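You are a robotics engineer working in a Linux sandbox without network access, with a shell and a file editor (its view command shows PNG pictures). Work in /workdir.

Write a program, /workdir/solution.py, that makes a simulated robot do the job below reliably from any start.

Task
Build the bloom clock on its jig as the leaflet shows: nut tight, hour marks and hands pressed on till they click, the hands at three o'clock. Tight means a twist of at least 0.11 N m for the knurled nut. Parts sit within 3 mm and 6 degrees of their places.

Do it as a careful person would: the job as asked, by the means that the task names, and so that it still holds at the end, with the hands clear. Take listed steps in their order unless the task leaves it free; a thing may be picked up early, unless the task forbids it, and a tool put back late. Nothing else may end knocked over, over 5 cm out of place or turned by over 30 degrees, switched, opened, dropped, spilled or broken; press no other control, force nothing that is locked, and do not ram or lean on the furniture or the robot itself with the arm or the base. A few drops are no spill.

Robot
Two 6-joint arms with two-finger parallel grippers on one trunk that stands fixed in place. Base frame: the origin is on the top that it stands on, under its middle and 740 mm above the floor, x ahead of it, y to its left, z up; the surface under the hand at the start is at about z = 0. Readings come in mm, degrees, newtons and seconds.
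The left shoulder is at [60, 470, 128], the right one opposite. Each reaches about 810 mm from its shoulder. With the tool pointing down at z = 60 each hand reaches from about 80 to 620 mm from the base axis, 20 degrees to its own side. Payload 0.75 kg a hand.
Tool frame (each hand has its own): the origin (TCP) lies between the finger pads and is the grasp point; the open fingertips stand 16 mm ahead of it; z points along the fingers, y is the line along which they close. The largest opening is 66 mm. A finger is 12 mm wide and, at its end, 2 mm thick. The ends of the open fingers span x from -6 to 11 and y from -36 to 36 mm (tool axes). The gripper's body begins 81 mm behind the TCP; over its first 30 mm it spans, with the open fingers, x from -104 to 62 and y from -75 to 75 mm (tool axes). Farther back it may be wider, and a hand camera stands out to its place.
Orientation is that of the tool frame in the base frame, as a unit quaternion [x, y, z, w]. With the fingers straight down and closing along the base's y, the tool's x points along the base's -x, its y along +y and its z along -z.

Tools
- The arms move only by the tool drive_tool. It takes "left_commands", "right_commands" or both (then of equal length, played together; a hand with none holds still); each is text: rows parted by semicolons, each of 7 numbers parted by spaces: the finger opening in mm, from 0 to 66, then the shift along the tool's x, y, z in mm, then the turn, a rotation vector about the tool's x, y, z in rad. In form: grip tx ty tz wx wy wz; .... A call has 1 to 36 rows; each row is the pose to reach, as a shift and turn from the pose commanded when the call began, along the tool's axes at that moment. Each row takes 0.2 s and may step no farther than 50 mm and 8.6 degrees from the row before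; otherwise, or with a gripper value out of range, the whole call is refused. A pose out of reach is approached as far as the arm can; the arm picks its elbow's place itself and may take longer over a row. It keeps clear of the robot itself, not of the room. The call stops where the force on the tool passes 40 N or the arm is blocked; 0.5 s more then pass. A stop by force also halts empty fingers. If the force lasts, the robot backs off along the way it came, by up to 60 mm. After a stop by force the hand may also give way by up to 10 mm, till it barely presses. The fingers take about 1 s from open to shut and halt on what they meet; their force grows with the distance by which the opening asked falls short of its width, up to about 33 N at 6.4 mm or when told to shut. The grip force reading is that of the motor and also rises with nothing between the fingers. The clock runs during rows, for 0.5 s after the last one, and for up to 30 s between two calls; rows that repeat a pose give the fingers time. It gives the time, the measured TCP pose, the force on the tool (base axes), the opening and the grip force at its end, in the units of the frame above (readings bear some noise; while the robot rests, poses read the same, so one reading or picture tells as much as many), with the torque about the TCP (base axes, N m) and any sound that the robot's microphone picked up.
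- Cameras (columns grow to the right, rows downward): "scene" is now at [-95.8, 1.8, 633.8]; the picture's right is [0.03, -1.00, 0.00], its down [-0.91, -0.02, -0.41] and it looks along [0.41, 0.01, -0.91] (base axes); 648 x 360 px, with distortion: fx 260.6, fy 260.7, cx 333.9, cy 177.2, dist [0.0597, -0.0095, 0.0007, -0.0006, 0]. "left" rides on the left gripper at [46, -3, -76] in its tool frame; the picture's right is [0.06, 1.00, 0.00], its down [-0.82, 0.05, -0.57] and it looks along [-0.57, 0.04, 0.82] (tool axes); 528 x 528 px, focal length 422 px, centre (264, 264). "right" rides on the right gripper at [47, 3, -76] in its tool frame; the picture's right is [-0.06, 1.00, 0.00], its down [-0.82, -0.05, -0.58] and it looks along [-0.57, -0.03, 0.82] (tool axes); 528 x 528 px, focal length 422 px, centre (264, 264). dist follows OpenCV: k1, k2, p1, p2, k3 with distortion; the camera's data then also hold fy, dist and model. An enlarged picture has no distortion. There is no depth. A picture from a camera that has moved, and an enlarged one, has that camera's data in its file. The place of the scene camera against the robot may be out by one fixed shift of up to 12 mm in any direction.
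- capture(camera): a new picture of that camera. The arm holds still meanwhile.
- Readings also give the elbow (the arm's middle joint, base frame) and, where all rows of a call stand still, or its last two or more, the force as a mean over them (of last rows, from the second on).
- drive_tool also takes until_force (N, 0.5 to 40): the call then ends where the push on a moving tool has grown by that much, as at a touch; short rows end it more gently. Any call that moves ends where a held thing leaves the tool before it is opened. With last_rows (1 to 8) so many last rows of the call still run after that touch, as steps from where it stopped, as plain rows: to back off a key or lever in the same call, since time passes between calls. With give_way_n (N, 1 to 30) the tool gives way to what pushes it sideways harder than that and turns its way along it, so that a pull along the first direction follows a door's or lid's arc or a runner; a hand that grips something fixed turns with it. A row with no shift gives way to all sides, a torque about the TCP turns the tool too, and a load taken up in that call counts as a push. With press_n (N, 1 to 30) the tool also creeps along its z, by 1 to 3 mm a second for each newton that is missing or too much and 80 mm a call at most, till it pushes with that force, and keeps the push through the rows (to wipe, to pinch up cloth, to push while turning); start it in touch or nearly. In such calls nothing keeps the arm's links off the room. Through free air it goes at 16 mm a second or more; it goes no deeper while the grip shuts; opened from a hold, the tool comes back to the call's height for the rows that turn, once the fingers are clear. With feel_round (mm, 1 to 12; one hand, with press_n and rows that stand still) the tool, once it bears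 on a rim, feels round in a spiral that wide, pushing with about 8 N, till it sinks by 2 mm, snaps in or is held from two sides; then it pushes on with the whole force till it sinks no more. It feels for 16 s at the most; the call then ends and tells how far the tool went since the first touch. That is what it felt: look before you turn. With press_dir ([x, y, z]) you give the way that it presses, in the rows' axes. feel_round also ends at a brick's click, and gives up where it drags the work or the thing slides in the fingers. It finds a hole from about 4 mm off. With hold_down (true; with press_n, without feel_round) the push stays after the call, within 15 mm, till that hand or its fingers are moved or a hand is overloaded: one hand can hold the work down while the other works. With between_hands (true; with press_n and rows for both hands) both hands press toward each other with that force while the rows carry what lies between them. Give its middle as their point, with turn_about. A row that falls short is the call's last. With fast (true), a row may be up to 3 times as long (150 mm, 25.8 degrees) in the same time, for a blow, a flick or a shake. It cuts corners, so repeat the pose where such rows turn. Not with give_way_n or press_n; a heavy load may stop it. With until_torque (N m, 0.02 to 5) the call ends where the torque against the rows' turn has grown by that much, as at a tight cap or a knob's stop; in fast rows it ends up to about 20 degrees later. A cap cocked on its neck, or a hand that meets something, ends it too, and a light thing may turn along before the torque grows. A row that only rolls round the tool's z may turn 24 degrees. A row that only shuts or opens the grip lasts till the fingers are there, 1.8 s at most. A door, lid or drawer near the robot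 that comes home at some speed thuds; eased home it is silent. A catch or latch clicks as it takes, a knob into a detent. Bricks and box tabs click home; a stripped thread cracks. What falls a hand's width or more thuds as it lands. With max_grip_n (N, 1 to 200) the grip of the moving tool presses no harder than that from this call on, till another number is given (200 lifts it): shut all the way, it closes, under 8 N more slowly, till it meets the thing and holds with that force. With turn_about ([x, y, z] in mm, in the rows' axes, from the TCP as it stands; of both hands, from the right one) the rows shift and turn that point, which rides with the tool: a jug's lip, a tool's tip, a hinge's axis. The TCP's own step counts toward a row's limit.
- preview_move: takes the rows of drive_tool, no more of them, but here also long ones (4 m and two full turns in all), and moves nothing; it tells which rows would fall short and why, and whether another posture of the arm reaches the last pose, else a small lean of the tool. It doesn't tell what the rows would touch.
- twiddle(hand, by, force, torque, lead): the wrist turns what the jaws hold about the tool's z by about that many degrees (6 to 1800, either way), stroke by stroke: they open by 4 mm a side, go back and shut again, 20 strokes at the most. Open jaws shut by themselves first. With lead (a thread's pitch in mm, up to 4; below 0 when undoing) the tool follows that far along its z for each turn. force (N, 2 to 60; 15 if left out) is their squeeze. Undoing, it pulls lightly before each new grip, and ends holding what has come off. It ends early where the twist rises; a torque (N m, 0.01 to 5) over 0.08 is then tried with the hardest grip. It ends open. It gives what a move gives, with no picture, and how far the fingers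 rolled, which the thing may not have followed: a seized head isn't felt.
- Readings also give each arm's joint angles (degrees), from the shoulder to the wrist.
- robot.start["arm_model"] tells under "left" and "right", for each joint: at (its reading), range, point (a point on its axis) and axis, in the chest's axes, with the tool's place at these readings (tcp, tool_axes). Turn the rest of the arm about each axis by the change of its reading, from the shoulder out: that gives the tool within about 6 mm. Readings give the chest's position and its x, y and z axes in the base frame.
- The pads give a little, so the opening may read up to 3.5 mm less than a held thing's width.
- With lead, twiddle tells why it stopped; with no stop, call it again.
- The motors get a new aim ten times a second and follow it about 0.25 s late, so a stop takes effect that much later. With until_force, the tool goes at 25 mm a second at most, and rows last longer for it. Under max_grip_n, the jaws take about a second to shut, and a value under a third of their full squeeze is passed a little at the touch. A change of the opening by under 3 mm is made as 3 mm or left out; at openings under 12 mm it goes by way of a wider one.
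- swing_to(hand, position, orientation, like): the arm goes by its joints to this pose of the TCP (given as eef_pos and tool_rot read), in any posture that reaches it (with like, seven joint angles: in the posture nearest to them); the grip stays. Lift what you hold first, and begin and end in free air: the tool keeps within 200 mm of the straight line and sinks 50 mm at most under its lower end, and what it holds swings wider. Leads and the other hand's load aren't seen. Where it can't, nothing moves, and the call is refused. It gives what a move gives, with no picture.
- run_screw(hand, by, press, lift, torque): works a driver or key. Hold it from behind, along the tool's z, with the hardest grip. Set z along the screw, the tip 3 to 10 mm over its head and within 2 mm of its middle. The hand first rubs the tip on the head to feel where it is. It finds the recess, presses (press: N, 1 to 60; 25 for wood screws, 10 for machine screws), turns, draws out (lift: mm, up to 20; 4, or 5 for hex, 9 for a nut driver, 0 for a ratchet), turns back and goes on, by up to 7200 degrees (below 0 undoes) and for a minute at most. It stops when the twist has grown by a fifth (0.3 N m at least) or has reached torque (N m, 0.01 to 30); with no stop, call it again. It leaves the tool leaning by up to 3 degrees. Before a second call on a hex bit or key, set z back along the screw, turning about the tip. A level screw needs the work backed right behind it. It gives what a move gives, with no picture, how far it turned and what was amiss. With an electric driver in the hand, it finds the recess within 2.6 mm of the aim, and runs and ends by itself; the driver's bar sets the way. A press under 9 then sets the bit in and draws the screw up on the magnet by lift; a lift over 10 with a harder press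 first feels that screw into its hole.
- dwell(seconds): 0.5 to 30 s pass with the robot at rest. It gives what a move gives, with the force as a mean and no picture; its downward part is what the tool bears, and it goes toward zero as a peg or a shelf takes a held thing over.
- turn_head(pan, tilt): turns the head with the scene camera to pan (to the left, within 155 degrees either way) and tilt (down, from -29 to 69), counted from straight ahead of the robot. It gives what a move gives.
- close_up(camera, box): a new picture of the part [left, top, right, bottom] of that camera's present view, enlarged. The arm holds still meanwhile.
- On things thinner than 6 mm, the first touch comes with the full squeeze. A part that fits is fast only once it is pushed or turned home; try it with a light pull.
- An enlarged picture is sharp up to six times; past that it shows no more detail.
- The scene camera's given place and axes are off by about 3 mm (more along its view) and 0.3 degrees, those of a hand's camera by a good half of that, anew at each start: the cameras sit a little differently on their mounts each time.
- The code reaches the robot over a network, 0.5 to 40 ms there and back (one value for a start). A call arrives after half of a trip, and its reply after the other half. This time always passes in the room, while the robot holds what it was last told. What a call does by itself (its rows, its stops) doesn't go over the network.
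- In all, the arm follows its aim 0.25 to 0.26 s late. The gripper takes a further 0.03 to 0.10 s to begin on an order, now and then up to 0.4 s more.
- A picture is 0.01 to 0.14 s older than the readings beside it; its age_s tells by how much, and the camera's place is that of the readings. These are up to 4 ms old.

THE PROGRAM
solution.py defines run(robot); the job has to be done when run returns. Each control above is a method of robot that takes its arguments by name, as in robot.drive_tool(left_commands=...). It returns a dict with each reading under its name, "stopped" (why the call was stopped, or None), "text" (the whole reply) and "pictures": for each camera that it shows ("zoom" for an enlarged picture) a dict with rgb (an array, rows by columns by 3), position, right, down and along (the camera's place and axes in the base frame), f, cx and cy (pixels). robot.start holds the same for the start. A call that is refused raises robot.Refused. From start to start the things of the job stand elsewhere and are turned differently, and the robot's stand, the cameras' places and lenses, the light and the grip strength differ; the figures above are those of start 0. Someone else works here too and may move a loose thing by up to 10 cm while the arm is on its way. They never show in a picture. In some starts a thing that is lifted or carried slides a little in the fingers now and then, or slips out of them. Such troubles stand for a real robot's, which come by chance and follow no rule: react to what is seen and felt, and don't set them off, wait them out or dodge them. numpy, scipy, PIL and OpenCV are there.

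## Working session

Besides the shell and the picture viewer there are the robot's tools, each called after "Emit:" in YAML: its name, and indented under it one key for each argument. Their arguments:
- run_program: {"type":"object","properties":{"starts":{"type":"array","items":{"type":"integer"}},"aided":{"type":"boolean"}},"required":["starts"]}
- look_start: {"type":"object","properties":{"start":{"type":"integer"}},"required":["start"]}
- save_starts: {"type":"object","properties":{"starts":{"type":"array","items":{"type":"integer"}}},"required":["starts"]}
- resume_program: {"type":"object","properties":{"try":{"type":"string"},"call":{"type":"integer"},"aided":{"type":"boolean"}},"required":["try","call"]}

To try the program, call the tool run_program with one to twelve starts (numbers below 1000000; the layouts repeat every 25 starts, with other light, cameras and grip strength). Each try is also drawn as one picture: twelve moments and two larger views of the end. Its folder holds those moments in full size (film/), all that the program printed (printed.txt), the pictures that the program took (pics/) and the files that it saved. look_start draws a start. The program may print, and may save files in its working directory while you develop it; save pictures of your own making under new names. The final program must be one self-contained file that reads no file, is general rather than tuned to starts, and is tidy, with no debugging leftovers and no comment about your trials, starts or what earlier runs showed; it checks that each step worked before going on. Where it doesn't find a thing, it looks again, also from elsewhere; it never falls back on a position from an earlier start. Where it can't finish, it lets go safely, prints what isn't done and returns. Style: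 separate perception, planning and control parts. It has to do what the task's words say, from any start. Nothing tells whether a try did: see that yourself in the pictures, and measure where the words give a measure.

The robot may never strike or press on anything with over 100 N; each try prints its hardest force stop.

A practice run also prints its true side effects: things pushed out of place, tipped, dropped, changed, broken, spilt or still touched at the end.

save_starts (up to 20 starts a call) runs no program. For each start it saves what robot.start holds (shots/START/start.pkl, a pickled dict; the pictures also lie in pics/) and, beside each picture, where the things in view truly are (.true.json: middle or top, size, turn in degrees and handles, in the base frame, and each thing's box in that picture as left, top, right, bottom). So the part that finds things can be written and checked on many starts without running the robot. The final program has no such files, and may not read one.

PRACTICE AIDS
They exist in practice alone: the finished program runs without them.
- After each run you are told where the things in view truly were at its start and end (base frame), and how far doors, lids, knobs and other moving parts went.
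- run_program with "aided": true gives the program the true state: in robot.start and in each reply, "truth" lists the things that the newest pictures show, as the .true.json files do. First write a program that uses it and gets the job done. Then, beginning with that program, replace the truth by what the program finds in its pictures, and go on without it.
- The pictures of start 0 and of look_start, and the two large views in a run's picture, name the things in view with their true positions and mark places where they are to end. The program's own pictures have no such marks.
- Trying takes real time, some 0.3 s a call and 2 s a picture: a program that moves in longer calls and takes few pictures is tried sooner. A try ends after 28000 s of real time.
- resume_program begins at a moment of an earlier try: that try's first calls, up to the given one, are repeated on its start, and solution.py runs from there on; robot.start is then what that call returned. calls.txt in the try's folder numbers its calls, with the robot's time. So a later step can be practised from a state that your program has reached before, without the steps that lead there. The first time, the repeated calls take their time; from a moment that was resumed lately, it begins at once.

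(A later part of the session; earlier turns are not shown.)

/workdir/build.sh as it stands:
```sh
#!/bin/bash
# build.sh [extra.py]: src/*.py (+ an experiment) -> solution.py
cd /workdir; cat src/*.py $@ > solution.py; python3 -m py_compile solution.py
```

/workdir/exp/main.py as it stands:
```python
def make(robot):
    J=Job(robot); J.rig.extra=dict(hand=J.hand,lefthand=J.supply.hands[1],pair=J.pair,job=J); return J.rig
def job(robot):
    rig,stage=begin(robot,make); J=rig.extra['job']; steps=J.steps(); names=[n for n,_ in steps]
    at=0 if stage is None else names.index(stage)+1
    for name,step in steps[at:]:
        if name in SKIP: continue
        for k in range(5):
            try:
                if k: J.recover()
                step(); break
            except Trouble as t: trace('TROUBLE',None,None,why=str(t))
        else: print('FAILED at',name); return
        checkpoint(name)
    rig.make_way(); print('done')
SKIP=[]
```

```bash
cd /workdir; cat src/f_survey.py src/g_close.py
```

```text
# ======================================================================================
# Perception: finding things roughly, in an overhead picture in which the table's grey is 100
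# ======================================================================================

BENCH_MIDDLE, BENCH_REACH = (BENCH_LOW + BENCH_HIGH) / 2, (BENCH_HIGH - BENCH_LOW).max() / 2


def best_match(view, image, height, kernels, per_mm, middle=BENCH_MIDDLE, reach=BENCH_REACH):
    """The level frame at which one of these kernels, listed by their turn, fits an image best, and how well."""
    rim = max(len(kernel) for kernel in kernels.values()) // 2
    flat = view.flatten(image.astype(np.float32), pose([*middle[:2], height]), reach + rim / per_mm, per_mm)
    matches = {turn: peak(cv2.matchTemplate(flat, kernel, cv2.TM_CCORR)) for turn, kernel in kernels.items()}
    turn = max(matches, key=lambda turn: matches[turn][1])
    return pose([*middle[:2] + matches[turn][0] / per_mm, 0], rot_z(turn)), matches[turn][1]


def patches(view, mask, least, most):
    """The pixels of each patch in a mask whose area on the table lies between these, in square mm."""
    count, labels, stats, _ = cv2.connectedComponentsWithStats(mask.astype(np.uint8))
    for label in range(1, count):
        left, top, width, height, size = stats[label]
        if least < size / view.scale(view.on_plane([left, top], 0)) ** 2 < most:
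            yield np.argwhere(labels[top:top + height, left:left + width] == label)[:, ::-1] + [left + 0.5, top + 0.5]


def values_at(image, pixels):
    return image[pixels[:, 1].astype(int), pixels[:, 0].astype(int)]


def tidied(mask, gaps, specks=1):
    """A mask with its narrow gaps filled and its narrow specks taken away; both widths are in pixels."""
    closed = cv2.morphologyEx(mask.astype(np.uint8), cv2.MORPH_CLOSE, cv2.getStructuringElement(cv2.MORPH_ELLIPSE, (gaps, gaps)))
    return cv2.morphologyEx(closed, cv2.MORPH_OPEN, cv2.getStructuringElement(cv2.MORPH_ELLIPSE, (specks, specks)))


def wood_mask(view):
    return (yellow_share(view) > 0.25) & (view.rgb[..., 1] > 0.6 * view.rgb[..., 0])


def gold_mask(view):
    red, green, _ = np.moveaxis(view.rgb, -1, 0)
    share = yellow_share(view)
    return ((share > 0.61) | (share > 0.3) & (red > 190)) & (green > 0.5 * red)


def find_leaflet(view):
    """The frame in the middle of the leaflet's foot, with x pointing behind it, by its white margin."""
    kernels = {turn: box_kernel((5, LEAFLET_HALF_WIDTH), 12, turn, 0.4, front_only=True) for turn in range(-24, 25)}
    frame, score = best_match(view, np.clip(view.rgb.min(2) - 95, 0, 30), 0, kernels, 0.4)
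    return frame @ pose([-10, 0, 0]) if score > 8 else None


def find_jig(view):
    """The jig's frame, by its round base and its two screws."""
    wood = wood_mask(view)
    frame, score = best_match(view, wood, JIG_TOP, {0: ring_kernel(0, JIG_RADIUS, 12, 0.5)}, 0.5)
    matches = [best_match(view, ~wood, screw[2], {0: ring_kernel(0, 4, 4, 2)}, 2, screw, 18) for screw in apply(frame, JIG_SCREWS)]
    left, right = (screw[:3, 3] for screw, _ in matches)
    if min(score, *(strength for _, strength in matches)) < 0.4 or abs(flat_distance(left, right) - 2 * JIG_SCREWS[0, 1]) > 6:
        return None
    return pose((left + right) / 2, rot_z(heading(left - right) - 90))


def find_board(view, jig):
    """The frame of the board on which some of the parts are laid out."""
    wood = (yellow_share(view) > 0.25).astype(np.float32)
    cv2.fillConvexPoly(wood, view.project(apply(jig, circle(JIG_RADIUS + 3, JIG_TOP))).astype(np.int32), 0)
    kernels = {turn: box_kernel(np.add(BOARD_HALF, 3), 10, turn, 0.3) for turn in range(-42, 43, 3)}
    frame, score = best_match(view, wood, BOARD_TOP / 2, kernels, 0.3)
    if score < 0.55:
        return None
    corners = box_corners((-BOARD_HALF[0], -BOARD_HALF[1], 0), (*BOARD_HALF, BOARD_TOP))
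    image = 100 * yellow_share(view).clip(0, 0.42)
    return fit_outline([view], lambda view, frame: [(image, silhouette_edges(view, frame, corners, 6))],
                       frame, (5, 5, 0, 0, 0, 3), (8, 4, 2)).frame


def find_movement(view, bench):
    """Gold with a dark square case round it."""
    dark = (brightness(view) < 62) & (view.rgb.min(2) > 0.65 * view.rgb.max(2))
    gold = tidied(gold_mask(view), 5)
    kernels = {turn: box_kernel((CASE_HALF + 2, CASE_HALF + 2), 10, turn, 0.5) for turn in range(-45, 45, 5)}
    cases = []
    for pixels in patches(view, gold, 25, 400):
        foot = bench.foot_under(view, pixels.mean(0), 25)
        if view.flatten(dark.astype(np.float32), pose(foot + CASE_TOP * UP), 20, 0.5).mean() > 0.55:
            cases.append((*best_match(view, dark | gold, foot[2] + CASE_TOP / 2, kernels, 0.5, foot, 14), foot[2]))
    return [Part("movement", shifted(frame, height * UP)) for frame, score, height in cases if score > 0.4][:1]


def find_marks(view, bench):
    """Gold patches, the largest first, each taken to stand upright."""
    sized = []
    for pixels in patches(view, tidied(gold_mask(view), 5, 7), 75, 900):
        foot = bench.foot_under(view, pixels.mean(0), 9)
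        if bench.on_board(foot, 8):
            foot = view.on_plane(pixels.mean(0), BOARD_TOP - MARK_PIN + 9) - 9 * UP
        slant = flat_distance(foot, view.eye) / view.eye[2]
        sized.append((len(pixels) / view.scale(foot) ** 2 / (195 + 130 * slant), foot))
    return [Part("large mark" if size > 1 else "small mark", pose(foot)) for size, foot in sorted(sized, key=lambda item: -item[0])]


def find_washer(view, bench):
    washers = []
    for pixels in patches(view, (redness(view) > 20) & (yellow_share(view) > 0.62), 250, 900):
        foot = view.on_plane(pixels.mean(0), WASHER_REST + 1.5) - 1.5 * UP
        if bench.board is None or flat_distance(foot, apply(bench.board, BOARD_POST)) > 12:
            foot = bench.foot_under(view, pixels.mean(0), 1.5)
        washers.append(Part("washer", pose(foot)))
    return washers


def find_hands(view, bench):
    """Teal patches: the hub is where one is thickest, the tip lies farthest from it."""
    mask, hands = (tealness(view) > 22) & (view.rgb[..., 0] < 0.5 * view.rgb[..., 1]), []
    thickness = cv2.distanceTransform(tidied(mask, 13), cv2.DIST_L2, 5)
    for pixels in patches(view, mask, 220, 1100):
        depth = values_at(thickness, pixels)
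        hub = bench.foot_under(view, pixels[depth > 0.8 * depth.max()].mean(0), 4)
        reaches = view.on_plane(pixels, hub[2] + 1) - hub
        tip = reaches[np.argmax(np.linalg.norm(reaches, axis=1))]
        kind = min(BLADE_LENGTH, key=lambda kind: abs(BLADE_LENGTH[kind] - 1 - np.linalg.norm(tip)))
        hands.append(Part(kind, pose(hub, rot_z(heading(tip)))))
    return hands


def find_nut(view, bench):
    """Dark bores with an even grey ring round them, the clearest first."""
    per_mm, light = view.scale(np.zeros(3)), brightness(view)
    grey = (view.rgb.min(2) > 0.75 * view.rgb.max(2)) & (light > 62)
    ring, bore = (np.maximum(ring_kernel(*radii, 1, per_mm), 0) for radii in ((5.5, 9.5), (0, 3.4)))
    shade = cv2.filter2D(light, -1, bore) / (cv2.filter2D(light, -1, ring) + 1)
    likely = (shade < 0.5) & (cv2.filter2D(grey.astype(np.float32), -1, ring) > 0.9)
    spots = sorted(patches(view, likely, 0, 60), key=lambda pixels: values_at(shade, pixels).min())
    return [Part("nut", pose(bench.foot_under(view, pixels.mean(0), 9))) for pixels in spots]


def find_parts(view, bench):
    """All that looks like a loose part of the kit and lies where one can."""
    for part in bench.fitted:
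        for corners in (apply(part.frame, body) for body in bodies_of(part.kind)):
            if not bench.on_face(corners[0]) or corners[:, 2].max() > bench.face[2, 3] + 1:
                view.paint_over(corners, (100, 100, 100), 4)
    cases = find_movement(view, bench)
    others = [part for find in (find_marks, find_washer, find_hands, find_nut) for part in find(view, bench)
              if not any(flat_distance(part.frame[:3, 3], case.frame[:3, 3]) < 1.2 * CASE_HALF for case in cases)]
    return [part for part in cases + others if bench.may_lie_at(part.frame[:3, 3])]


# ======================================================================================
# Perception: measuring things closely, with a hand's camera
# ======================================================================================

def turned_body(piece):
    return np.concatenate([circle(radius, height, 40) for radius, height in piece])


def case_body():
    return np.concatenate([box_corners(np.subtract(inset, (CASE_HALF, CASE_HALF, 0)), np.subtract((CASE_HALF, CASE_HALF, CASE_TOP), inset))
                           for inset in ((0, 2, 2), (2, 0, 2), (2, 2, 0), (0.6, 0.6, 2), (0.6, 2, 0.6), (2, 0.6, 0.6))])


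def blade_body(kind):
    length, width = BLADE_LENGTH[kind], BLADE_HALF_WIDTH[kind]
    corners = [(5.5, 2.93), (0.72 * length, width), (length, 0)]
    return np.array([(x, side * y, z) for x, y in corners for side in (-1, 1) for z in (0, 0.9)])


def bodies_of(kind):
    """The corners of each convex body of a part."""
    extra = [case_body()] if kind == "movement" else [blade_body(kind)] if kind in BLADE_LENGTH else []
    return [turned_body(piece) for piece in PIECES[kind]] + extra


def faces_camera(view, frame, height):
    """Whether a camera looks onto the plane at this height in a frame from above, and not at a graze."""
    return unit(apply(inverse(frame), view.eye) - height * UP)[2] > 0.25


def mark_outline(kind, view, frame):
    pin, head = (turned_body(piece) for piece in PIECES[kind])
    (end, foot), (radius, top) = PIECES[kind][0][0], PIECES[kind][1][-1]
    parts = [(goldness(view), silhouette_edges(view, frame, body, 1.0, [other])) for body, other in ((pin, head), (head, pin))]
    if faces_camera(view, frame, top):
        parts.append((view.rgb, circle_edges(radius, top, 24)))
    elif apply(inverse(frame), view.eye)[2] < foot:
        parts.append((view.rgb, np.r_[circle_edges(end, foot, 10), silhouette_edges(view, frame, pin, 1.5)]))
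    return parts


def washer_outline(kind, view, frame):
    return [(redness(view), silhouette_edges(view, frame, turned_body(PIECES[kind][0]), 1.2))]


def nut_outline(kind, view, frame):
    radius, top = PIECES[kind][0][-1]
    return [(view.rgb, np.r_[circle_edges(BORE[kind], top, 32), circle_edges(radius, top, 32)])]


def hand_outline(kind, view, frame):
    hub, blade, (radius, top) = turned_body(PIECES[kind][0]), blade_body(kind), PIECES[kind][0][-1]
    return [(tealness(view), silhouette_edges(view, frame, hub, 1.0, [blade])),
            (tealness(view), silhouette_edges(view, frame, blade, 2.0, [hub])),
            (view.rgb, np.r_[circle_edges(BORE[kind], top, 16), circle_edges(radius, top, 20)])]


def shaft_outline(lowest, view, frame):
    """The movement's threaded bush, its white sleeve and its pin, from a height upward."""
    images = goldness(view), view.channel(-0.6, 0, 1.3), goldness(view)
    shown = [(image, turned_body([(radius, max(height, lowest)) for radius, height in piece]))
             for image, piece in zip(images, PIECES["movement"]) if piece[-1][1] > lowest + 1]
    return [(image, silhouette_edges(view, frame, body, 0.6, [above for _, above in shown[index + 1:]]))
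            for index, (image, body) in enumerate(shown)]


def movement_outline(kind, view, frame):
    shaft = [turned_body(piece) for piece in PIECES[kind]]
    return [(darkness(view), silhouette_edges(view, frame, case_body(), 2.0, shaft))] + shaft_outline(0, view, frame)


OUTLINES = {"small mark": mark_outline, "large mark": mark_outline, "washer": washer_outline, "nut": nut_outline,
            "hour hand": hand_outline, "minute hand": hand_outline, "movement": movement_outline}


def outline_of(kind):
    return partial(OUTLINES[kind], kind)


def jig_outline(view, frame):
    base = turned_body([(JIG_RADIUS, 0), (JIG_RADIUS, JIG_TOP - 0.5)])
    tops = [circle_edges(POST_RADIUS - 0.4, POST_TOP, 12) + [place, np.zeros(3)] for place in circle(POST_CIRCLE, 0, 6)]
    bracket = [(NEST_OUTER, NEST_GAP), (NEST_OUTER, NEST_OUTER), (NEST_GAP, NEST_OUTER),
               (NEST_GAP, NEST_INNER), (NEST_INNER, NEST_INNER), (NEST_INNER, NEST_GAP)]
    tops += [polygon_edges(np.c_[bracket, np.full(6, NEST_TOP)] @ rot_z(turn), 3) for turn in range(0, 360, 90)]
    return [(woodness(view), silhouette_edges(view, frame, base, 6)), (view.rgb, np.concatenate(tops))]


def finger_outline(opening, view, frame):
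    corners = np.array([[-4.2, 0.6, 8], [-1.6, -0.13, 16], [9.0, -0.13, 16], [10.2, 7.3, 6]]) + [0, opening / 2, 0]
    return [(darkness(view), polygon_edges(chain, 0.8, closed=False)) for chain in (corners[::-1], corners * [1, -1, 1])]


def resting(kind, middle, floor, turn):
    """A part that rests on a top with this turn, with its middle over a place."""
    frame = pose(middle, turn) @ pose(-GRIPS[kind].middle * UP)
    lowest = min(apply(frame, turned_body(piece))[:, 2].min() for piece in PIECES[kind])
    return Part(kind, shifted(frame, (floor - lowest) * UP))


def locate_shaft(view, movement, lowest):
    """The movement's frame, shifted level to where its shaft is seen, which is bare from a height upward."""
    outline, middle = partial(shaft_outline, lowest), (lowest + PIECES["movement"][-1][-1][1]) / 2
    seen = apply(search_outline(view, outline, movement, 4, 0.4).frame, middle * UP)
    frame = pose(view.on_plane(view.project(seen), movement[2, 3] + middle) - middle * UP, movement[:3, :3])
    frame, share, _ = fit_outline([view], outline, frame, (1, 1, 0, 0, 0, 0), (0.8, 0.5, 0.3))
    trace("shaft", view, Part("movement", frame), part=Part("movement", movement), share=share)
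    if share < 0.5:
        raise Trouble("the movement's shaft is not to be seen")
    return frame


def ways_to_lie(part):
    """How a part that was found roughly may truly lie."""
    kind, frame = part
    if kind in MARKS:
        middle = middle_of(part)
        floor = min(apply(frame, turned_body(piece))[:, 2].min() for piece in PIECES[kind])
        turns = [np.eye(3), rot_y(180)] + [rot_z(way) @ rot_y(tilt) for tilt in (44, 90) for way in range(0, 360, 15)]
        return [resting(size, middle, floor, turn) for size in MARKS for turn in turns]
    turns = np.arange(-9, 9.1, 1.5) if kind == "movement" or kind in BLADE_LENGTH else [0]
    return [Part(size, frame @ pose(rotation=rot_z(turn))) for size in (BLADE_LENGTH if kind in BLADE_LENGTH else [kind]) for turn in turns]


def ways_to_turn(part):
    """How a part may have turned about its axis."""
    spins = [0] if part.kind in ROUND else np.arange(-24, 24.1, 2)
    return [Part(part.kind, part.frame @ pose(rotation=rot_z(spin))) for spin in spins]


def ways_to_slip(part, closing):
    """How a part may have turned between fingers that close along a direction."""
    middle = pose(middle_of(part))
    pivots = [middle @ nudge(np.r_[0, 0, 0, angle * closing]) @ inverse(middle) for angle in range(-28, 29, 4)]
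    return [Part(kind, pivot @ frame) for pivot in pivots for kind, frame in ways_to_turn(part)]


def fit_part(view, guesses, reach, tilt=0.0, held=False):
    """The kind and the fit of the best of some guesses.

    The part is sought within reach across the line of sight, and its axis within the tilt.
    Unless it is held, it keeps the height that was guessed.
    """
    found = [(search_outline(view, outline_of(guess.kind), guess.frame, reach), guess) for guess in guesses]
    found.sort(key=lambda item: -evidence(item[0]))
    fits = []
    for (frame, _, _), (kind, guess) in found[:4]:
        if not held:
            frame = pose(view.on_plane(view.project(frame[:3, 3]), guess[2, 3]), frame[:3, :3])
        lean = max(tilt, 5.0 if abs(frame[2, 2]) < 0.9 and len(guesses) > 1 else 0.0)
        spin = 0.0 if kind in ROUND else 3.0
        fits.append((kind, fit_outline([view], outline_of(kind), frame, (2, 2, 2 * held, lean, lean, spin))))
    LOG[:] = [(round(f.share, 2), k[:2], round(angle_between(f.frame[:3, 2], UP))) for k, f in fits]
    return max(fits, key=lambda item: evidence(item[1]))


def measure_part(view, guesses, reach, tilt=0.0, held=False):
    """The best of some guesses, fitted to a picture; None if none of them fits."""
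    kind, fit = fit_part(view, guesses, reach, tilt, held)
    return Part(kind, fit.frame) if fit.share > 0.6 else None


def measure_loose(view, part):
    """How a part that was found roughly lies, also if that is higher or lower than was thought; None if it is not made out."""
    kind, fit = fit_part(view, ways_to_lie(part), 16 if part.kind == "movement" else 10)
    turns = (0, 0, 0 if kind in ROUND else 3) if abs(fit.frame[2, 2]) > 0.97 else (4, 4, 0)
    free = fit_outline([view], outline_of(kind), fit.frame, (8, 8, 8, *turns))
    LOG.append(("free", round(fit.share, 2), round(free.share, 2), round(free.frame[2, 3] - fit.frame[2, 3], 1)))
    if kind != "movement" and 2.5 < abs(free.frame[2, 3] - fit.frame[2, 3]) and free.frame[2, 3] > -1.5 and free.share > max(fit.share, 0.8):
        fit = free
    return levelled(Part(kind, fit.frame)) if fit.share > 0.68 else None


def measure_in_fingers(view, part, closing):
    """A held part as it is seen, also if it has slid or turned; None if it is not there."""
    _, fit = fit_part(view, [part], 5, 3.0, held=True)
    if fit.share < 0.88:
        _, slipped = fit_part(view, ways_to_slip(part, closing), 7, 3.0, held=True)
        LOG[:] = [round(fit.share, 2), round(slipped.share, 2)]
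        fit = slipped if evidence(slipped) > evidence(fit) + 3 else fit
    return Part(part.kind, fit.frame) if fit.share > 0.55 else None
```

```bash
cd /workdir; ./build.sh exp/trace.py exp/main.py && echo ok; cat why.sh; cat tmp/stat.py; cat tmp/show.py; grep -h checkpoint runs/038_start2/trace.txt | head; nproc
```

```text
ok
#!/bin/bash
# why.sh run [before]: troubles of a run, with the lines before them
for d in /workdir/runs/$1*; do echo "--- $(basename $d) $(tail -n 1 $d/trace.txt | cut -c1-80)"; grep -h -B${2:-0} "TROUBLE\|Error" $d/trace.txt | grep -v '^--' | cut -c1-${3:-170}; grep -h "leant\|thud\|crack" $d/drive.txt | sed 's/q=.*gf=//' | cut -c1-150 | head -5; done
import sys,glob,re,numpy as np
np.set_printoptions(precision=2,suppress=True,linewidth=180)
for d in sorted(glob.glob(f'/workdir/runs/{sys.argv[1]}*')):
    L=open(d+'/trace.txt').read().split('\n'); out=[]; f=0; n=0; first=None
    for l in L:
        if ' sunk ' in l:
            n+=1
            if n==1: first=float(re.findall(r'-?[\d.]+',l.split('off=')[1])[2])
        if ' push force' in l: f=int(float(l.split('force=')[1].split()[0]))
        if 'checkpoint' in l and n: out.append(f'{l.split()[2][:2]}:{first:.1f}x{n}/{f}'); f=n=0
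    print(d[-11:],' '.join(out))
    S=[float(l.split('secs=')[1].split()[0]) for l in L if ' settle ' in l]; print('   settle',len(S),round(np.mean(S),1),max(S),sum('ok=0' in l for l in L))
exec(open('/workdir/exp/dev.py').read())
# show.py cols size run:ids ...
cols,size=int(sys.argv[1]),int(sys.argv[2]); ims=[]
for a in sys.argv[3:]:
    r,ids=a.split(':'); r=glob.glob(f'/workdir/runs/{r.replace("_","_start")}*' if '*' in r else f'/workdir/runs/{r.replace("_","_start")}')[0]
    fs=sorted(glob.glob(r+'/v*.pkl')) if ids=='all' else [f'{r}/v{int(i):03d}.pkl' for i in ids.split(',')]
    for f in fs:
        tag,v,res,kw,arms=pickle.load(open(f,'rb')); v=asview(v)
        p=Part(*res) if isinstance(res,tuple) else Part(*kw['part']) if 'part' in kw else None
        im=drawn(v,p); im=cv2.resize(im,(size,size*im.shape[0]//im.shape[1]),interpolation=cv2.INTER_AREA); cv2.putText(im,f'{f[-7:-4]} {tag}'+('' if isinstance(res,tuple) else ' ?'),(5,20),0,.6,(255,255,0),2); ims.append(im)
sheet(ims,cols)
== checkpoint finding the kit call 78 t=104.2
== checkpoint measuring the jig call 81 t=108.5
== checkpoint movement call 130 t=164.8
== checkpoint washer call 174 t=211.1
== checkpoint face call 224 t=266.1
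== checkpoint nut call 266 t=310.7
== checkpoint tightening the nut call 359 t=464.9
== checkpoint measuring the face call 373 t=527.0
== checkpoint large mark 1 call 409 t=558.1
== checkpoint large mark 2 call 468 t=631.9
2
```

Emit:
resume_program:
  try: "038_start7"
  call: 851

```text
start 7: the program ran to its end; ended at 1152 s after 151 calls; force stops 0; side effects: none; picture: runs/042_start7/film.png
truly, at the start (base frame, mm): clock movement middle [488.0, -173.0, 25.0], turned -78.0 degrees; rubber washer middle [403.0, -407.0, 23.0], turned -90.0 degrees; painted clock face middle [346.0, 81.0, 48.0], turned -92.0 degrees; knurled nut middle [175.0, -279.0, 5.0], turned -37.0 degrees; large hour mark middle [506.0, -285.0, 7.0], turned -97.0 degrees; small hour mark middle [367.0, -261.0, 14.0], turned -90.0 degrees; small hour mark middle [296.0, -239.0, 7.0], turned 34.0 degrees; large hour mark middle [272.0, -196.0, 7.0], turned 148.0 degrees; small hour mark middle [318.0, -275.0, 7.0], turned -171.0 degrees; small hour mark middle [200.0, -427.0, 7.0], turned -81.0 degrees; large hour mark middle [468.0, -319.0, 8.0], turned 40.0 degrees; small hour mark middle [336.0, -213.0, 7.0], turned 109.0 degrees; small hour mark middle [403.0, -297.0, 14.0], turned -90.0 degrees; large hour mark middle [496.0, -359.0, 7.0], turned -16.0 degrees; small hour mark middle [251.0, -283.0, 7.0], turned 45.0 degrees; small hour mark middle [403.0, -369.0, 14.0], turned -90.0 degrees
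truly, at the end (base frame, mm): clock movement middle [358.0, -110.0, 65.0], turned -90.0 degrees; painted clock face middle [359.0, -110.0, 62.0], turned -90.0 degrees; knurled nut middle [358.0, -110.0, 69.0], turned -63.0 degrees; large hour mark middle [433.0, -110.0, 67.0], turned -67.0 degrees; small hour mark middle [395.0, -46.0, 67.0], turned -121.0 degrees; small hour mark middle [294.0, -73.0, 67.0], turned 48.0 degrees; large hour mark middle [359.0, -184.0, 67.0], turned 148.0 degrees; small hour mark middle [423.0, -147.0, 67.0], turned -155.0 degrees; small hour mark middle [396.0, -174.0, 67.0], turned -51.0 degrees; large hour mark middle [358.0, -36.0, 67.0], turned 106.0 degrees; small hour mark middle [295.0, -147.0, 67.0], turned -86.0 degrees; small hour mark middle [423.0, -73.0, 67.0], turned -106.0 degrees; large hour mark middle [285.0, -111.0, 67.0], turned 30.0 degrees; small hour mark middle [322.0, -174.0, 67.0], turned 45.0 degrees; small hour mark middle [321.0, -46.0, 67.0], turned -46.0 degrees; hour hand middle [358.0, -130.0, 79.0], turned -89.0 degrees
resumed /workdir/ckpt/038_start7_851_1002.3.pkl 1002.3
done
```

Emit:
run_program:
  starts: [0,2,8,9,10,11,12,13]

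```text
start 0: the program ran to its end; ended at 1214 s after 1027 calls; force stops 0; side effects: none; picture: runs/043_start0/film.png
truly, at the start (base frame, mm): clock movement middle [197.0, -165.0, 25.0], turned 7.0 degrees; rubber washer middle [353.0, -357.0, 23.0], turned -90.0 degrees; painted clock face middle [250.0, 177.0, 48.0], turned -124.0 degrees; knurled nut middle [252.0, -284.0, 5.0], turned -14.0 degrees; large hour mark middle [427.0, -141.0, 7.0], turned -92.0 degrees; small hour mark middle [233.0, -239.0, 7.0], turned -153.0 degrees; large hour mark middle [454.0, -228.0, 7.0], turned -1.0 degrees; small hour mark middle [317.0, -283.0, 14.0], turned -90.0 degrees; small hour mark middle [269.0, -338.0, 7.0], turned -66.0 degrees; large hour mark middle [494.0, -352.0, 7.0], turned 22.0 degrees; small hour mark middle [272.0, -184.0, 7.0], turned 124.0 degrees; small hour mark middle [353.0, -247.0, 14.0], turned -90.0 degrees; large hour mark middle [389.0, -319.0, 14.0], turned -90.0 degrees; small hour mark middle [353.0, -283.0, 14.0], turned -90.0 degrees; small hour mark middle [466.0, -282.0, 7.0], turned -144.0 degrees; hour hand middle [148.0, -296.0, 4.0], turned 35.0 degrees
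truly, at the end (base frame, mm): clock movement middle [308.0, -60.0, 65.0], turned 0.0 degrees; painted clock face middle [308.0, -61.0, 62.0], turned -89.0 degrees; knurled nut middle [308.0, -60.0, 69.0], turned -13.0 degrees; large hour mark middle [307.0, 13.0, 67.0], turned -106.0 degrees; small hour mark middle [344.0, 4.0, 67.0], turned 25.0 degrees; small hour mark middle [270.0, 3.0, 67.0], turned 148.0 degrees; large hour mark middle [382.0, -60.0, 67.0], turned 16.0 degrees; small hour mark middle [347.0, -124.0, 67.0], turned -74.0 degrees; small hour mark middle [373.0, -97.0, 67.0], turned -50.0 degrees; large hour mark middle [234.0, -62.0, 67.0], turned 98.0 degrees; small hour mark middle [372.0, -23.0, 67.0], turned 67.0 degrees; small hour mark middle [273.0, -126.0, 67.0], turned -74.0 degrees; large hour mark middle [310.0, -135.0, 67.0], turned -59.0 degrees; small hour mark middle [245.0, -99.0, 67.0], turned -58.0 degrees; small hour mark middle [244.0, -25.0, 67.0], turned -143.0 degrees; hour hand middle [309.0, -80.0, 79.0], turned -89.0 degrees
done

start 2: the program ran to its end; ended at 1219 s after 1044 calls; force stops 0; side effects: none; picture: runs/043_start2/film.png
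truly, at the start (base frame, mm): clock movement middle [414.0, 36.0, 25.0], turned -70.0 degrees; rubber washer middle [353.0, -357.0, 23.0], turned -90.0 degrees; painted clock face middle [304.0, 209.0, 48.0], turned -69.0 degrees; knurled nut middle [92.0, -225.0, 5.0], turned -154.0 degrees; large hour mark middle [405.0, -166.0, 7.0], turned 31.0 degrees; small hour mark middle [180.0, -190.0, 7.0], turned -84.0 degrees; small hour mark middle [317.0, -247.0, 14.0], turned -90.0 degrees; large hour mark middle [389.0, -247.0, 14.0], turned -90.0 degrees; small hour mark middle [153.0, -310.0, 7.0], turned 129.0 degrees; small hour mark middle [179.0, -375.0, 7.0], turned -74.0 degrees; large hour mark middle [389.0, -283.0, 14.0], turned -90.0 degrees; small hour mark middle [245.0, -208.0, 7.0], turned -110.0 degrees; small hour mark middle [268.0, -261.0, 7.0], turned -171.0 degrees; large hour mark middle [459.0, -382.0, 7.0], turned -31.0 degrees; small hour mark middle [353.0, -283.0, 14.0], turned -90.0 degrees; small hour mark middle [285.0, -294.0, 6.0], turned -92.0 degrees
truly, at the end (base frame, mm): clock movement middle [307.0, -61.0, 65.0], turned -90.0 degrees; painted clock face middle [307.0, -60.0, 62.0], turned -87.0 degrees; knurled nut middle [307.0, -61.0, 69.0], turned -169.0 degrees; large hour mark middle [304.0, 14.0, 67.0], turned 48.0 degrees; small hour mark middle [241.0, -27.0, 67.0], turned -82.0 degrees; small hour mark middle [348.0, -122.0, 67.0], turned -87.0 degrees; large hour mark middle [381.0, -57.0, 67.0], turned -103.0 degrees; small hour mark middle [267.0, 2.0, 67.0], turned -92.0 degrees; small hour mark middle [274.0, -126.0, 67.0], turned -42.0 degrees; large hour mark middle [233.0, -64.0, 67.0], turned -72.0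 degrees; small hour mark middle [373.0, -94.0, 67.0], turned -122.0 degrees; small hour mark middle [369.0, -20.0, 67.0], turned 97.0 degrees; large hour mark middle [311.0, -134.0, 67.0], turned 32.0 degrees; small hour mark middle [245.0, -101.0, 67.0], turned -58.0 degrees; small hour mark middle [341.0, 6.0, 67.0], turned 110.0 degrees; hour hand middle [308.0, -81.0, 79.0], turned -88.0 degrees
done

start 8: the program ran to its end; ended at 1236 s after 1068 calls; force stops 1, the hardest at 40 N; side effects: none; picture: runs/043_start8/film.png
truly, at the start (base frame, mm): clock movement middle [143.0, -185.0, 25.0], turned -144.0 degrees; rubber washer middle [353.0, -357.0, 23.0], turned -90.0 degrees; painted clock face middle [267.0, 205.0, 48.0], turned -125.0 degrees; knurled nut middle [152.0, -262.0, 5.0], turned 68.0 degrees; large hour mark middle [377.0, -161.0, 7.0], turned 170.0 degrees; small hour mark middle [130.0, -91.0, 7.0], turned 121.0 degrees; small hour mark middle [215.0, -178.0, 7.0], turned -140.0 degrees; large hour mark middle [389.0, -247.0, 14.0], turned -90.0 degrees; small hour mark middle [284.0, -307.0, 6.0], turned 89.0 degrees; small hour mark middle [258.0, -231.0, 7.0], turned -6.0 degrees; large hour mark middle [389.0, -283.0, 14.0], turned -90.0 degrees; small hour mark middle [200.0, -119.0, 7.0], turned 111.0 degrees; small hour mark middle [353.0, -247.0, 14.0], turned -90.0 degrees; large hour mark middle [389.0, -319.0, 14.0], turned -90.0 degrees; small hour mark middle [240.0, -270.0, 7.0], turned -121.0 degrees; small hour mark middle [353.0, -319.0, 14.0], turned -90.0 degrees
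truly, at the end (base frame, mm): clock movement middle [308.0, -61.0, 65.0], turned 180.0 degrees; painted clock face middle [307.0, -61.0, 62.0], turned -91.0 degrees; knurled nut middle [308.0, -61.0, 69.0], turned 55.0 degrees; large hour mark middle [309.0, 13.0, 67.0], turned 133.0 degrees; small hour mark middle [372.0, -26.0, 67.0], turned 133.0 degrees; small hour mark middle [242.0, -97.0, 67.0], turned -138.0 degrees; large hour mark middle [233.0, -59.0, 67.0], turned -46.0 degrees; small hour mark middle [346.0, 2.0, 67.0], turned -175.0 degrees; small hour mark middle [343.0, -126.0, 67.0], turned -9.0 degrees; large hour mark middle [305.0, -135.0, 67.0], turned -77.0 degrees; small hour mark middle [272.0, 4.0, 67.0], turned 153.0 degrees; small hour mark middle [269.0, -124.0, 67.0], turned -63.0 degrees; large hour mark middle [381.0, -63.0, 67.0], turned -17.0 degrees; small hour mark middle [370.0, -100.0, 67.0], turned -124.0 degrees; small hour mark middle [244.0, -23.0, 67.0], turned -48.0 degrees; hour hand middle [307.0, -81.0, 79.0], turned -91.0 degrees
done

start 9: the program ran to its end; ended at 1270 s after 1045 calls; force stops 0; side effects: none; picture: runs/043_start9/film.png
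truly, at the start (base frame, mm): clock movement middle [134.0, -60.0, 25.0], turned 35.0 degrees; rubber washer middle [353.0, -357.0, 23.0], turned -90.0 degrees; painted clock face middle [315.0, 171.0, 48.0], turned -77.0 degrees; knurled nut middle [135.0, -235.0, 5.0], turned -95.0 degrees; large hour mark middle [258.0, -182.0, 7.0], turned -128.0 degrees; small hour mark middle [152.0, -139.0, 7.0], turned 19.0 degrees; large hour mark middle [515.0, -250.0, 7.0], turned 154.0 degrees; large hour mark middle [465.0, -245.0, 7.0], turned -47.0 degrees; small hour mark middle [432.0, -193.0, 7.0], turned 95.0 degrees; large hour mark middle [448.0, -317.0, 7.0], turned -161.0 degrees; hour hand middle [213.0, -356.0, 4.0], turned -68.0 degrees; minute hand middle [298.0, -427.0, 4.0], turned 151.0 degrees; oak frame strip middle [312.0, 463.0, 11.0], turned -179.0 degrees; oak frame strip middle [308.0, 515.0, 11.0], turned 0.0 degrees; oak frame strip middle [308.0, 411.0, 11.0], turned -1.0 degrees; pin holder middle [353.0, -283.0, 13.0], turned -90.0 degrees
truly, at the end (base frame, mm): clock movement middle [308.0, -60.0, 65.0], turned 0.0 degrees; painted clock face middle [308.0, -59.0, 62.0], turned -90.0 degrees; knurled nut middle [308.0, -60.0, 69.0], turned -118.0 degrees; large hour mark middle [309.0, 15.0, 67.0], turned 173.0 degrees; small hour mark middle [373.0, -22.0, 67.0], turned -56.0 degrees; small hour mark middle [346.0, 5.0, 67.0], turned 51.0 degrees; large hour mark middle [382.0, -59.0, 67.0], turned 105.0 degrees; small hour mark middle [272.0, 5.0, 67.0], turned -118.0 degrees; small hour mark middle [372.0, -96.0, 67.0], turned -75.0 degrees; large hour mark middle [234.0, -59.0, 67.0], turned 12.0 degrees; small hour mark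 middle [271.0, -123.0, 67.0], turned -75.0 degrees; small hour mark middle [244.0, -96.0, 67.0], turned 120.0 degrees; large hour mark middle [308.0, -133.0, 67.0], turned -114.0 degrees; small hour mark middle [244.0, -22.0, 67.0], turned -46.0 degrees; hour hand middle [308.0, -80.0, 79.0], turned -90.0 degrees; minute hand middle [338.0, -60.0, 87.0], turned -90.0 degrees
done

start 10: the program ran to its end; ended at 1238 s after 1056 calls; force stops 0; side effects: none; picture: runs/043_start10/film.png
truly, at the start (base frame, mm): clock movement middle [177.0, -248.0, 25.0], turned -34.0 degrees; rubber washer middle [403.0, -407.0, 23.0], turned -90.0 degrees; painted clock face middle [298.0, 102.0, 48.0], turned -93.0 degrees; knurled nut middle [264.0, -261.0, 5.0], turned -115.0 degrees; large hour mark middle [514.0, -82.0, 7.0], turned -7.0 degrees; small hour mark middle [312.0, -261.0, 7.0], turned 135.0 degrees; small hour mark middle [367.0, -297.0, 14.0], turned -90.0 degrees; large hour mark middle [524.0, -205.0, 7.0], turned -98.0 degrees; small hour mark middle [367.0, -333.0, 14.0], turned -90.0 degrees; small hour mark middle [367.0, -369.0, 14.0], turned -90.0 degrees; large hour mark middle [529.0, -284.0, 7.0], turned -140.0 degrees; small hour mark middle [485.0, -258.0, 7.0], turned -11.0 degrees; large hour mark middle [439.0, -369.0, 14.0], turned -90.0 degrees; small hour mark middle [403.0, -333.0, 14.0], turned -90.0 degrees; small hour mark middle [300.0, -215.0, 7.0], turned 19.0 degrees; hour hand middle [235.0, -350.0, 4.0], turned 81.0 degrees
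truly, at the end (base frame, mm): clock movement middle [358.0, -111.0, 65.0], turned -90.0 degrees; painted clock face middle [358.0, -111.0, 62.0], turned -91.0 degrees; knurled nut middle [358.0, -111.0, 69.0], turned -124.0 degrees; large hour mark middle [359.0, -37.0, 67.0], turned 7.0 degrees; small hour mark middle [422.0, -149.0, 67.0], turned 135.0 degrees; small hour mark middle [395.0, -175.0, 67.0], turned -76.0 degrees; large hour mark middle [284.0, -110.0, 67.0], turned -67.0 degrees; small hour mark middle [321.0, -175.0, 67.0], turned -76.0 degrees; small hour mark middle [294.0, -147.0, 67.0], turned -45.0 degrees; large hour mark middle [432.0, -112.0, 67.0], turned -111.0 degrees; small hour mark middle [396.0, -47.0, 67.0], turned 93.0 degrees; small hour mark middle [423.0, -75.0, 67.0], turned 130.0 degrees; large hour mark middle [358.0, -185.0, 67.0], turned -60.0 degrees; small hour mark middle [295.0, -73.0, 67.0], turned -46.0 degrees; small hour mark middle [322.0, -47.0, 67.0], turned 20.0 degrees; hour hand middle [358.0, -131.0, 79.0], turned -90.0 degrees
done

start 11: the program ran to its end; ended at 1172 s after 996 calls; force stops 0; side effects: none; picture: runs/043_start11/film.png
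truly, at the start (base frame, mm): clock movement middle [124.0, -144.0, 25.0], turned -80.0 degrees; rubber washer middle [403.0, -407.0, 23.0], turned -90.0 degrees; painted clock face middle [347.0, 73.0, 48.0], turned -56.0 degrees; knurled nut middle [276.0, -393.0, 5.0], turned -155.0 degrees; large hour mark middle [439.0, -261.0, 14.0], turned -90.0 degrees; small hour mark middle [367.0, -261.0, 14.0], turned -90.0 degrees; small hour mark middle [367.0, -297.0, 14.0], turned -90.0 degrees; large hour mark middle [439.0, -297.0, 14.0], turned -90.0 degrees; small hour mark middle [367.0, -333.0, 14.0], turned -90.0 degrees; small hour mark middle [209.0, -306.0, 7.0], turned -175.0 degrees; large hour mark middle [484.0, -354.0, 7.0], turned 129.0 degrees; small hour mark middle [403.0, -297.0, 14.0], turned -90.0 degrees; large hour mark middle [342.0, -520.0, 7.0], turned -109.0 degrees; small hour mark middle [227.0, -351.0, 7.0], turned 136.0 degrees; small hour mark middle [312.0, -349.0, 7.0], turned 35.0 degrees; hour hand middle [143.0, -323.0, 4.0], turned 159.0 degrees
truly, at the end (base frame, mm): clock movement middle [359.0, -110.0, 65.0], turned -90.0 degrees; painted clock face middle [358.0, -109.0, 62.0], turned -89.0 degrees; knurled nut middle [359.0, -110.0, 69.0], turned -136.0 degrees; large hour mark middle [432.0, -108.0, 67.0], turned -89.0 degrees; small hour mark middle [421.0, -71.0, 67.0], turned -44.0 degrees; small hour mark middle [293.0, -74.0, 67.0], turned -59.0 degrees; large hour mark middle [357.0, -35.0, 67.0], turned -59.0 degrees; small hour mark middle [323.0, -174.0, 67.0], turned -75.0 degrees; small hour mark middle [295.0, -148.0, 67.0], turned -173.0 degrees; large hour mark middle [360.0, -183.0, 67.0], turned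 160.0 degrees; small hour mark middle [394.0, -44.0, 67.0], turned 166.0 degrees; small hour mark middle [320.0, -46.0, 67.0], turned -29.0 degrees; large hour mark middle [284.0, -111.0, 67.0], turned -36.0 degrees; small hour mark middle [397.0, -173.0, 67.0], turned 151.0 degrees; small hour mark middle [423.0, -145.0, 67.0], turned 52.0 degrees; hour hand middle [359.0, -130.0, 79.0], turned -90.0 degrees
done

start 12: the program ran to its end; ended at 1288 s after 1102 calls; force stops 0; side effects: none; picture: runs/043_start12/film.png
truly, at the start (base frame, mm): clock movement middle [103.0, -259.0, 25.0], turned 46.0 degrees; rubber washer middle [399.0, -366.0, 23.0], turned -91.0 degrees; painted clock face middle [342.0, 206.0, 48.0], turned -110.0 degrees; knurled nut middle [268.0, -253.0, 5.0], turned 82.0 degrees; large hour mark middle [454.0, -110.0, 7.0], turned 42.0 degrees; small hour mark middle [316.0, -203.0, 7.0], turned 13.0 degrees; small hour mark middle [365.0, -255.0, 14.0], turned -91.0 degrees; large hour mark middle [443.0, -166.0, 7.0], turned -73.0 degrees; small hour mark middle [364.0, -291.0, 14.0], turned -91.0 degrees; small hour mark middle [363.0, -327.0, 14.0], turned -91.0 degrees; large hour mark middle [506.0, -234.0, 7.0], turned 28.0 degrees; small hour mark middle [401.0, -256.0, 14.0], turned -91.0 degrees; large hour mark middle [538.0, -318.0, 7.0], turned -58.0 degrees; small hour mark middle [484.0, -327.0, 7.0], turned -56.0 degrees; small hour mark middle [399.0, -328.0, 14.0], turned -91.0 degrees; hour hand middle [162.0, -360.0, 4.0], turned 61.0 degrees
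truly, at the end (base frame, mm): clock movement middle [357.0, -61.0, 65.0], turned -90.0 degrees; painted clock face middle [358.0, -61.0, 62.0], turned -90.0 degrees; knurled nut middle [357.0, -61.0, 69.0], turned 93.0 degrees; large hour mark middle [358.0, -135.0, 67.0], turned -61.0 degrees; small hour mark middle [395.0, 3.0, 67.0], turned -34.0 degrees; large hour mark middle [432.0, -61.0, 67.0], turned -114.0 degrees; large hour mark middle [358.0, 13.0, 67.0], turned -10.0 degrees; small hour mark middle [422.0, -98.0, 67.0], turned -63.0 degrees; large hour mark middle [284.0, -61.0, 67.0], turned -14.0 degrees; small hour mark middle [422.0, -24.0, 67.0], turned 21.0 degrees; hour hand middle [357.0, -81.0, 79.0], turned -91.0 degrees; minute hand middle [387.0, -61.0, 87.0], turned -90.0 degrees; oak frame strip middle [362.0, 359.0, 11.0], turned 180.0 degrees; oak frame strip middle [358.0, 411.0, 11.0], turned -1.0 degrees; oak frame strip middle [362.0, 463.0, 11.0], turned -179.0 degrees; pin holder middle [399.0, -292.0, 13.0], turned -91.0 degrees
done

start 13: the program ran to its end; ended at 1420 s after 1194 calls; force stops 0; side effects: none; picture: runs/043_start13/film.png
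truly, at the start (base frame, mm): clock movement middle [135.0, -83.0, 25.0], turned -109.0 degrees; rubber washer middle [377.0, -395.0, 23.0], turned -101.0 degrees; painted clock face middle [371.0, 110.0, 48.0], turned -67.0 degrees; knurled nut middle [260.0, -186.0, 5.0], turned -86.0 degrees; small hour mark middle [370.0, -245.0, 14.0], turned -101.0 degrees; small hour mark middle [363.0, -280.0, 14.0], turned -101.0 degrees; large hour mark middle [518.0, -133.0, 7.0], turned 21.0 degrees; small hour mark middle [356.0, -315.0, 14.0], turned -101.0 degrees; small hour mark middle [349.0, -351.0, 14.0], turned -101.0 degrees; small hour mark middle [438.0, -223.0, 6.0], turned 164.0 degrees; large hour mark middle [420.0, -365.0, 14.0], turned -101.0 degrees; small hour mark middle [384.0, -358.0, 14.0], turned -101.0 degrees; hour hand middle [219.0, -278.0, 4.0], turned 101.0 degrees; minute hand middle [216.0, -466.0, 4.0], turned 155.0 degrees; oak frame strip middle [362.0, 463.0, 11.0], turned -179.0 degrees; oak frame strip middle [358.0, 515.0, 11.0], turned 0.0 degrees
truly, at the end (base frame, mm): clock movement middle [358.0, -61.0, 65.0], turned -90.0 degrees; painted clock face middle [358.0, -60.0, 62.0], turned -89.0 degrees; knurled nut middle [358.0, -61.0, 69.0], turned -86.0 degrees; large hour mark middle [357.0, 14.0, 67.0], turned 94.0 degrees; small hour mark middle [422.0, -96.0, 67.0], turned -129.0 degrees; large hour mark middle [432.0, -59.0, 67.0], turned 37.0 degrees; large hour mark middle [358.0, -134.0, 67.0], turned -11.0 degrees; small hour mark middle [421.0, -22.0, 67.0], turned 172.0 degrees; large hour mark middle [284.0, -61.0, 67.0], turned -61.0 degrees; small hour mark middle [394.0, 4.0, 67.0], turned -99.0 degrees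; hour hand middle [358.0, -81.0, 79.0], turned -90.0 degrees; minute hand middle [387.0, -61.0, 87.0], turned -90.0 degrees; oak frame strip middle [362.0, 359.0, 11.0], turned 180.0 degrees; oak frame strip middle [358.0, 411.0, 11.0], turned -1.0 degrees; oak frame strip middle [362.0, 463.0, 11.0], turned -179.0 degrees; pin holder middle [391.0, -322.0, 13.0], turned -101.0 degrees
done
```

```bash
cd /workdir; rm -rf tmp/src_043; cp -r src tmp/src_043; ./why.sh 043 1 200; python3 tmp/stat.py 043; grep -h "square\| face p=" runs/043*/trace.txt | cut -c1-150
```

```text
--- 043_start0 == checkpoint minute hand call 1026 t=1210.9
--- 043_start10 == checkpoint minute hand call 1055 t=1235.0
--- 043_start11 == checkpoint minute hand call 995 t=1168.7
--- 043_start12 == checkpoint minute hand call 1101 t=1284.4
 17 t=182 held washer [ 395.28 -362.76   47.65] tilt 0.9 [(1.0, 'wa', 1)] d=[ 0.17 -0.17 -0.12] [-0.09  0.8   0.  ]
 18 t=188 TROUBLE why=an arm was stopped: stopped in row 17 (right hand): the held thing left the tool; the commanded pose is now the measured one
116 t=681 hover NONE large mark [ 502.2  -232.01    0.  ] [(0.0, 'la', 0)] lean=18.02 pitch=18.0
117 t=681 TROUBLE why=the large mark is no longer where it was
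--- 043_start13 == checkpoint minute hand call 1193 t=1417.2
144 t=816 hover NONE small mark [ 480.34 -194.63    0.  ] [(0.0, 'sm', 0)] lean=0.08 pitch=0.0
145 t=816 TROUBLE why=the small mark is no longer where it was
268 t=1338 settle ok=0.0 secs=20.2 miss=[ 0.26  0.41 -4.14]
269 t=1338 TROUBLE why=an arm does not come to rest where it should
--- 043_start2 == checkpoint minute hand call 1043 t=1216.0
163 t=794 hover NONE small mark [ 297.03 -296.4     6.5 ] [(0.2, 'sm', 90)] lean=30.04 pitch=60.0
164 t=794 TROUBLE why=the small mark is no longer where it was
--- 043_start8 == checkpoint minute hand call 1067 t=1233.1
 58 t=409 face off=[-0.07 -0.05  0.1 ] turn=[ 0. -0.  0.] z=65.25
 59 t=420 TROUBLE why=an arm was stopped: stopped in row 10 (right hand): the force on the tool passed its limit at 40 N (the readings are from after the stop); the commanded pose is now the measured 
--- 043_start9 == checkpoint minute hand call 1044 t=1267.2
  2 t=136 examine movement [140.88 -59.67   0.  ] tilt 0.0 [(0.99, 'mo', 0), (0.99, 'mo', 0), (0.99, 'mo', 0), (0.99, 'mo', 0), ('free', 0.99, 0.99, (-0.0))] d=[-0.75 -0.05  0.  ] [0.   0.   0.88]
  3 t=136 TROUBLE why=there is no free way
/043_start0 mo:5.6x3/0 wa:15.5x5/0 nu:6.4x1/0 la:1.1x1/10 la:1.4x1/15 la:1.9x1/10 la:1.1x1/10 sm:0.9x1/10 sm:1.1x1/10 sm:1.4x1/10 sm:0.9x1/10 sm:1.3x1/10 sm:1.2x1/10 sm:2.6x2/10 sm:1.7x1/10 ho:6.5x2/15 mi:4.7x2/10
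   settle 46 3.2 12.1 0
043_start10 mo:2.9x2/0 wa:14.0x5/0 nu:6.2x1/0 la:1.0x1/10 la:1.2x1/10 la:4.3x2/10 la:1.1x1/10 sm:2.0x1/10 sm:1.5x1/10 sm:1.1x1/15 sm:1.0x1/10 sm:3.6x2/10 sm:1.1x1/15 sm:1.4x1/10 sm:5.4x5/10 ho:4.6x2/10 mi:2.7x2/10
   settle 47 4.3 14.3 0
043_start11 mo:5.5x7/0 wa:14.5x8/0 nu:5.8x1/0 la:1.1x1/10 la:1.4x1/15 la:1.0x1/10 la:1.8x1/10 sm:1.0x1/10 sm:1.4x1/10 sm:1.5x1/10 sm:1.5x1/10 sm:1.4x1/10 sm:0.8x1/10 sm:1.8x1/10 sm:1.4x1/10 ho:5.2x2/10 mi:4.3x2/15
   settle 47 3.7 13.3 0
043_start12 mo:2.8x2/0 wa:15.5x5/0 nu:6.4x1/0 la:1.1x1/15 la:0.8x1/15 la:3.6x2/15 la:2.8x2/10 sm:1.4x1/10 sm:1.2x1/10 sm:1.0x1/10 sm:3.5x2/10 sm:1.9x1/10 sm:1.6x1/10 sm:0.9x1/10 sm:1.1x1/10 ho:4.4x2/10 mi:4.7x2/15
   settle 47 3.9 12.1 0
043_start13 mo:1.4x2/0 wa:12.3x4/0 nu:5.9x1/0 la:3.4x2/10 la:3.7x2/10 la:0.5x1/10 la:1.0x1/10 sm:0.9x1/10 sm:0.7x1/10 sm:0.7x1/10 sm:1.1x1/15 sm:0.6x1/10 sm:0.0x1/10 sm:4.2x2/10 sm:4.3x2/10 ho:6.6x2/10 mi:4.6x2/10
   settle 50 4.6 20.2 1
/043_start2 mo:4.7x2/0 wa:13.5x4/0 nu:6.7x1/0 la:-0.1x1/10 la:4.4x2/10 la:1.0x1/10 la:1.3x1/10 sm:1.4x1/10 sm:2.1x1/10 sm:1.5x1/10 sm:1.1x1/10 sm:0.9x1/10 sm:1.1x1/10 sm:1.0x1/10 sm:1.4x1/15 ho:3.7x2/10 mi:2.7x2/10
   settle 47 3.2 11.1 0
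/043_start8 mo:4.6x2/0 wa:15.9x4/0 nu:5.8x1/0 la:0.7x1/10 la:1.3x1/10 la:0.4x1/15 la:1.0x1/15 sm:3.6x2/10 sm:1.1x1/10 sm:1.0x1/15 sm:1.5x1/10 sm:2.0x1/10 sm:0.7x1/10 sm:0.9x1/10 sm:0.7x1/10 ho:6.0x2/10 mi:5.0x2/10
   settle 45 5.0 15.4 0
/043_start9 mo:4.8x2/0 wa:14.2x4/0 nu:6.0x1/0 la:4.2x2/10 la:-0.1x1/10 la:1.3x1/15 la:4.0x2/10 sm:1.0x1/10 sm:1.0x1/15 sm:1.5x1/10 sm:0.9x1/10 sm:1.0x1/10 sm:1.2x1/10 sm:4.4x2/10 sm:0.9x1/10 ho:5.9x2/10 mi:1.2x1/15
   settle 46 3.6 15.6 0
 62 t=407 square yaw=-2.28
 65 t=441 square yaw=0.57
 78 t=553 face p=[309.4  -57.69  65.02] yaw=0.79 m=[309.59 -57.74  40.  ]
 62 t=436 square yaw=-0.41
 81 t=546 face p=[ 365.09 -108.32   65.  ] yaw=-1.54 m=[ 364.65 -108.83   40.  ]
 73 t=473 square yaw=1.44
 86 t=584 face p=[ 365.77 -110.65   64.99] yaw=0.39 m=[ 366.8  -111.92   40.  ]
 67 t=472 square yaw=-0.15
 87 t=585 face p=[353.88 -57.64  65.04] yaw=-1.0 m=[353.41 -57.99  40.  ]
 61 t=442 square yaw=0.84
 78 t=561 face p=[355.96 -60.35  65.  ] yaw=-0.57 m=[355.49 -61.12  40.  ]
 58 t=391 square yaw=2.73
 79 t=510 face p=[313.25 -61.79  64.98] yaw=2.57 m=[312.67 -63.1   40.  ]
 57 t=399 square yaw=-22.95
 60 t=442 square yaw=-1.18
 76 t=569 face p=[303.4  -62.68  65.  ] yaw=-2.32 m=[303.44 -63.41  40.  ]
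 66 t=462 square yaw=-0.4
 78 t=574 face p=[315.03 -57.73  64.99] yaw=-0.65 m=[315.28 -58.72  40.  ]
```

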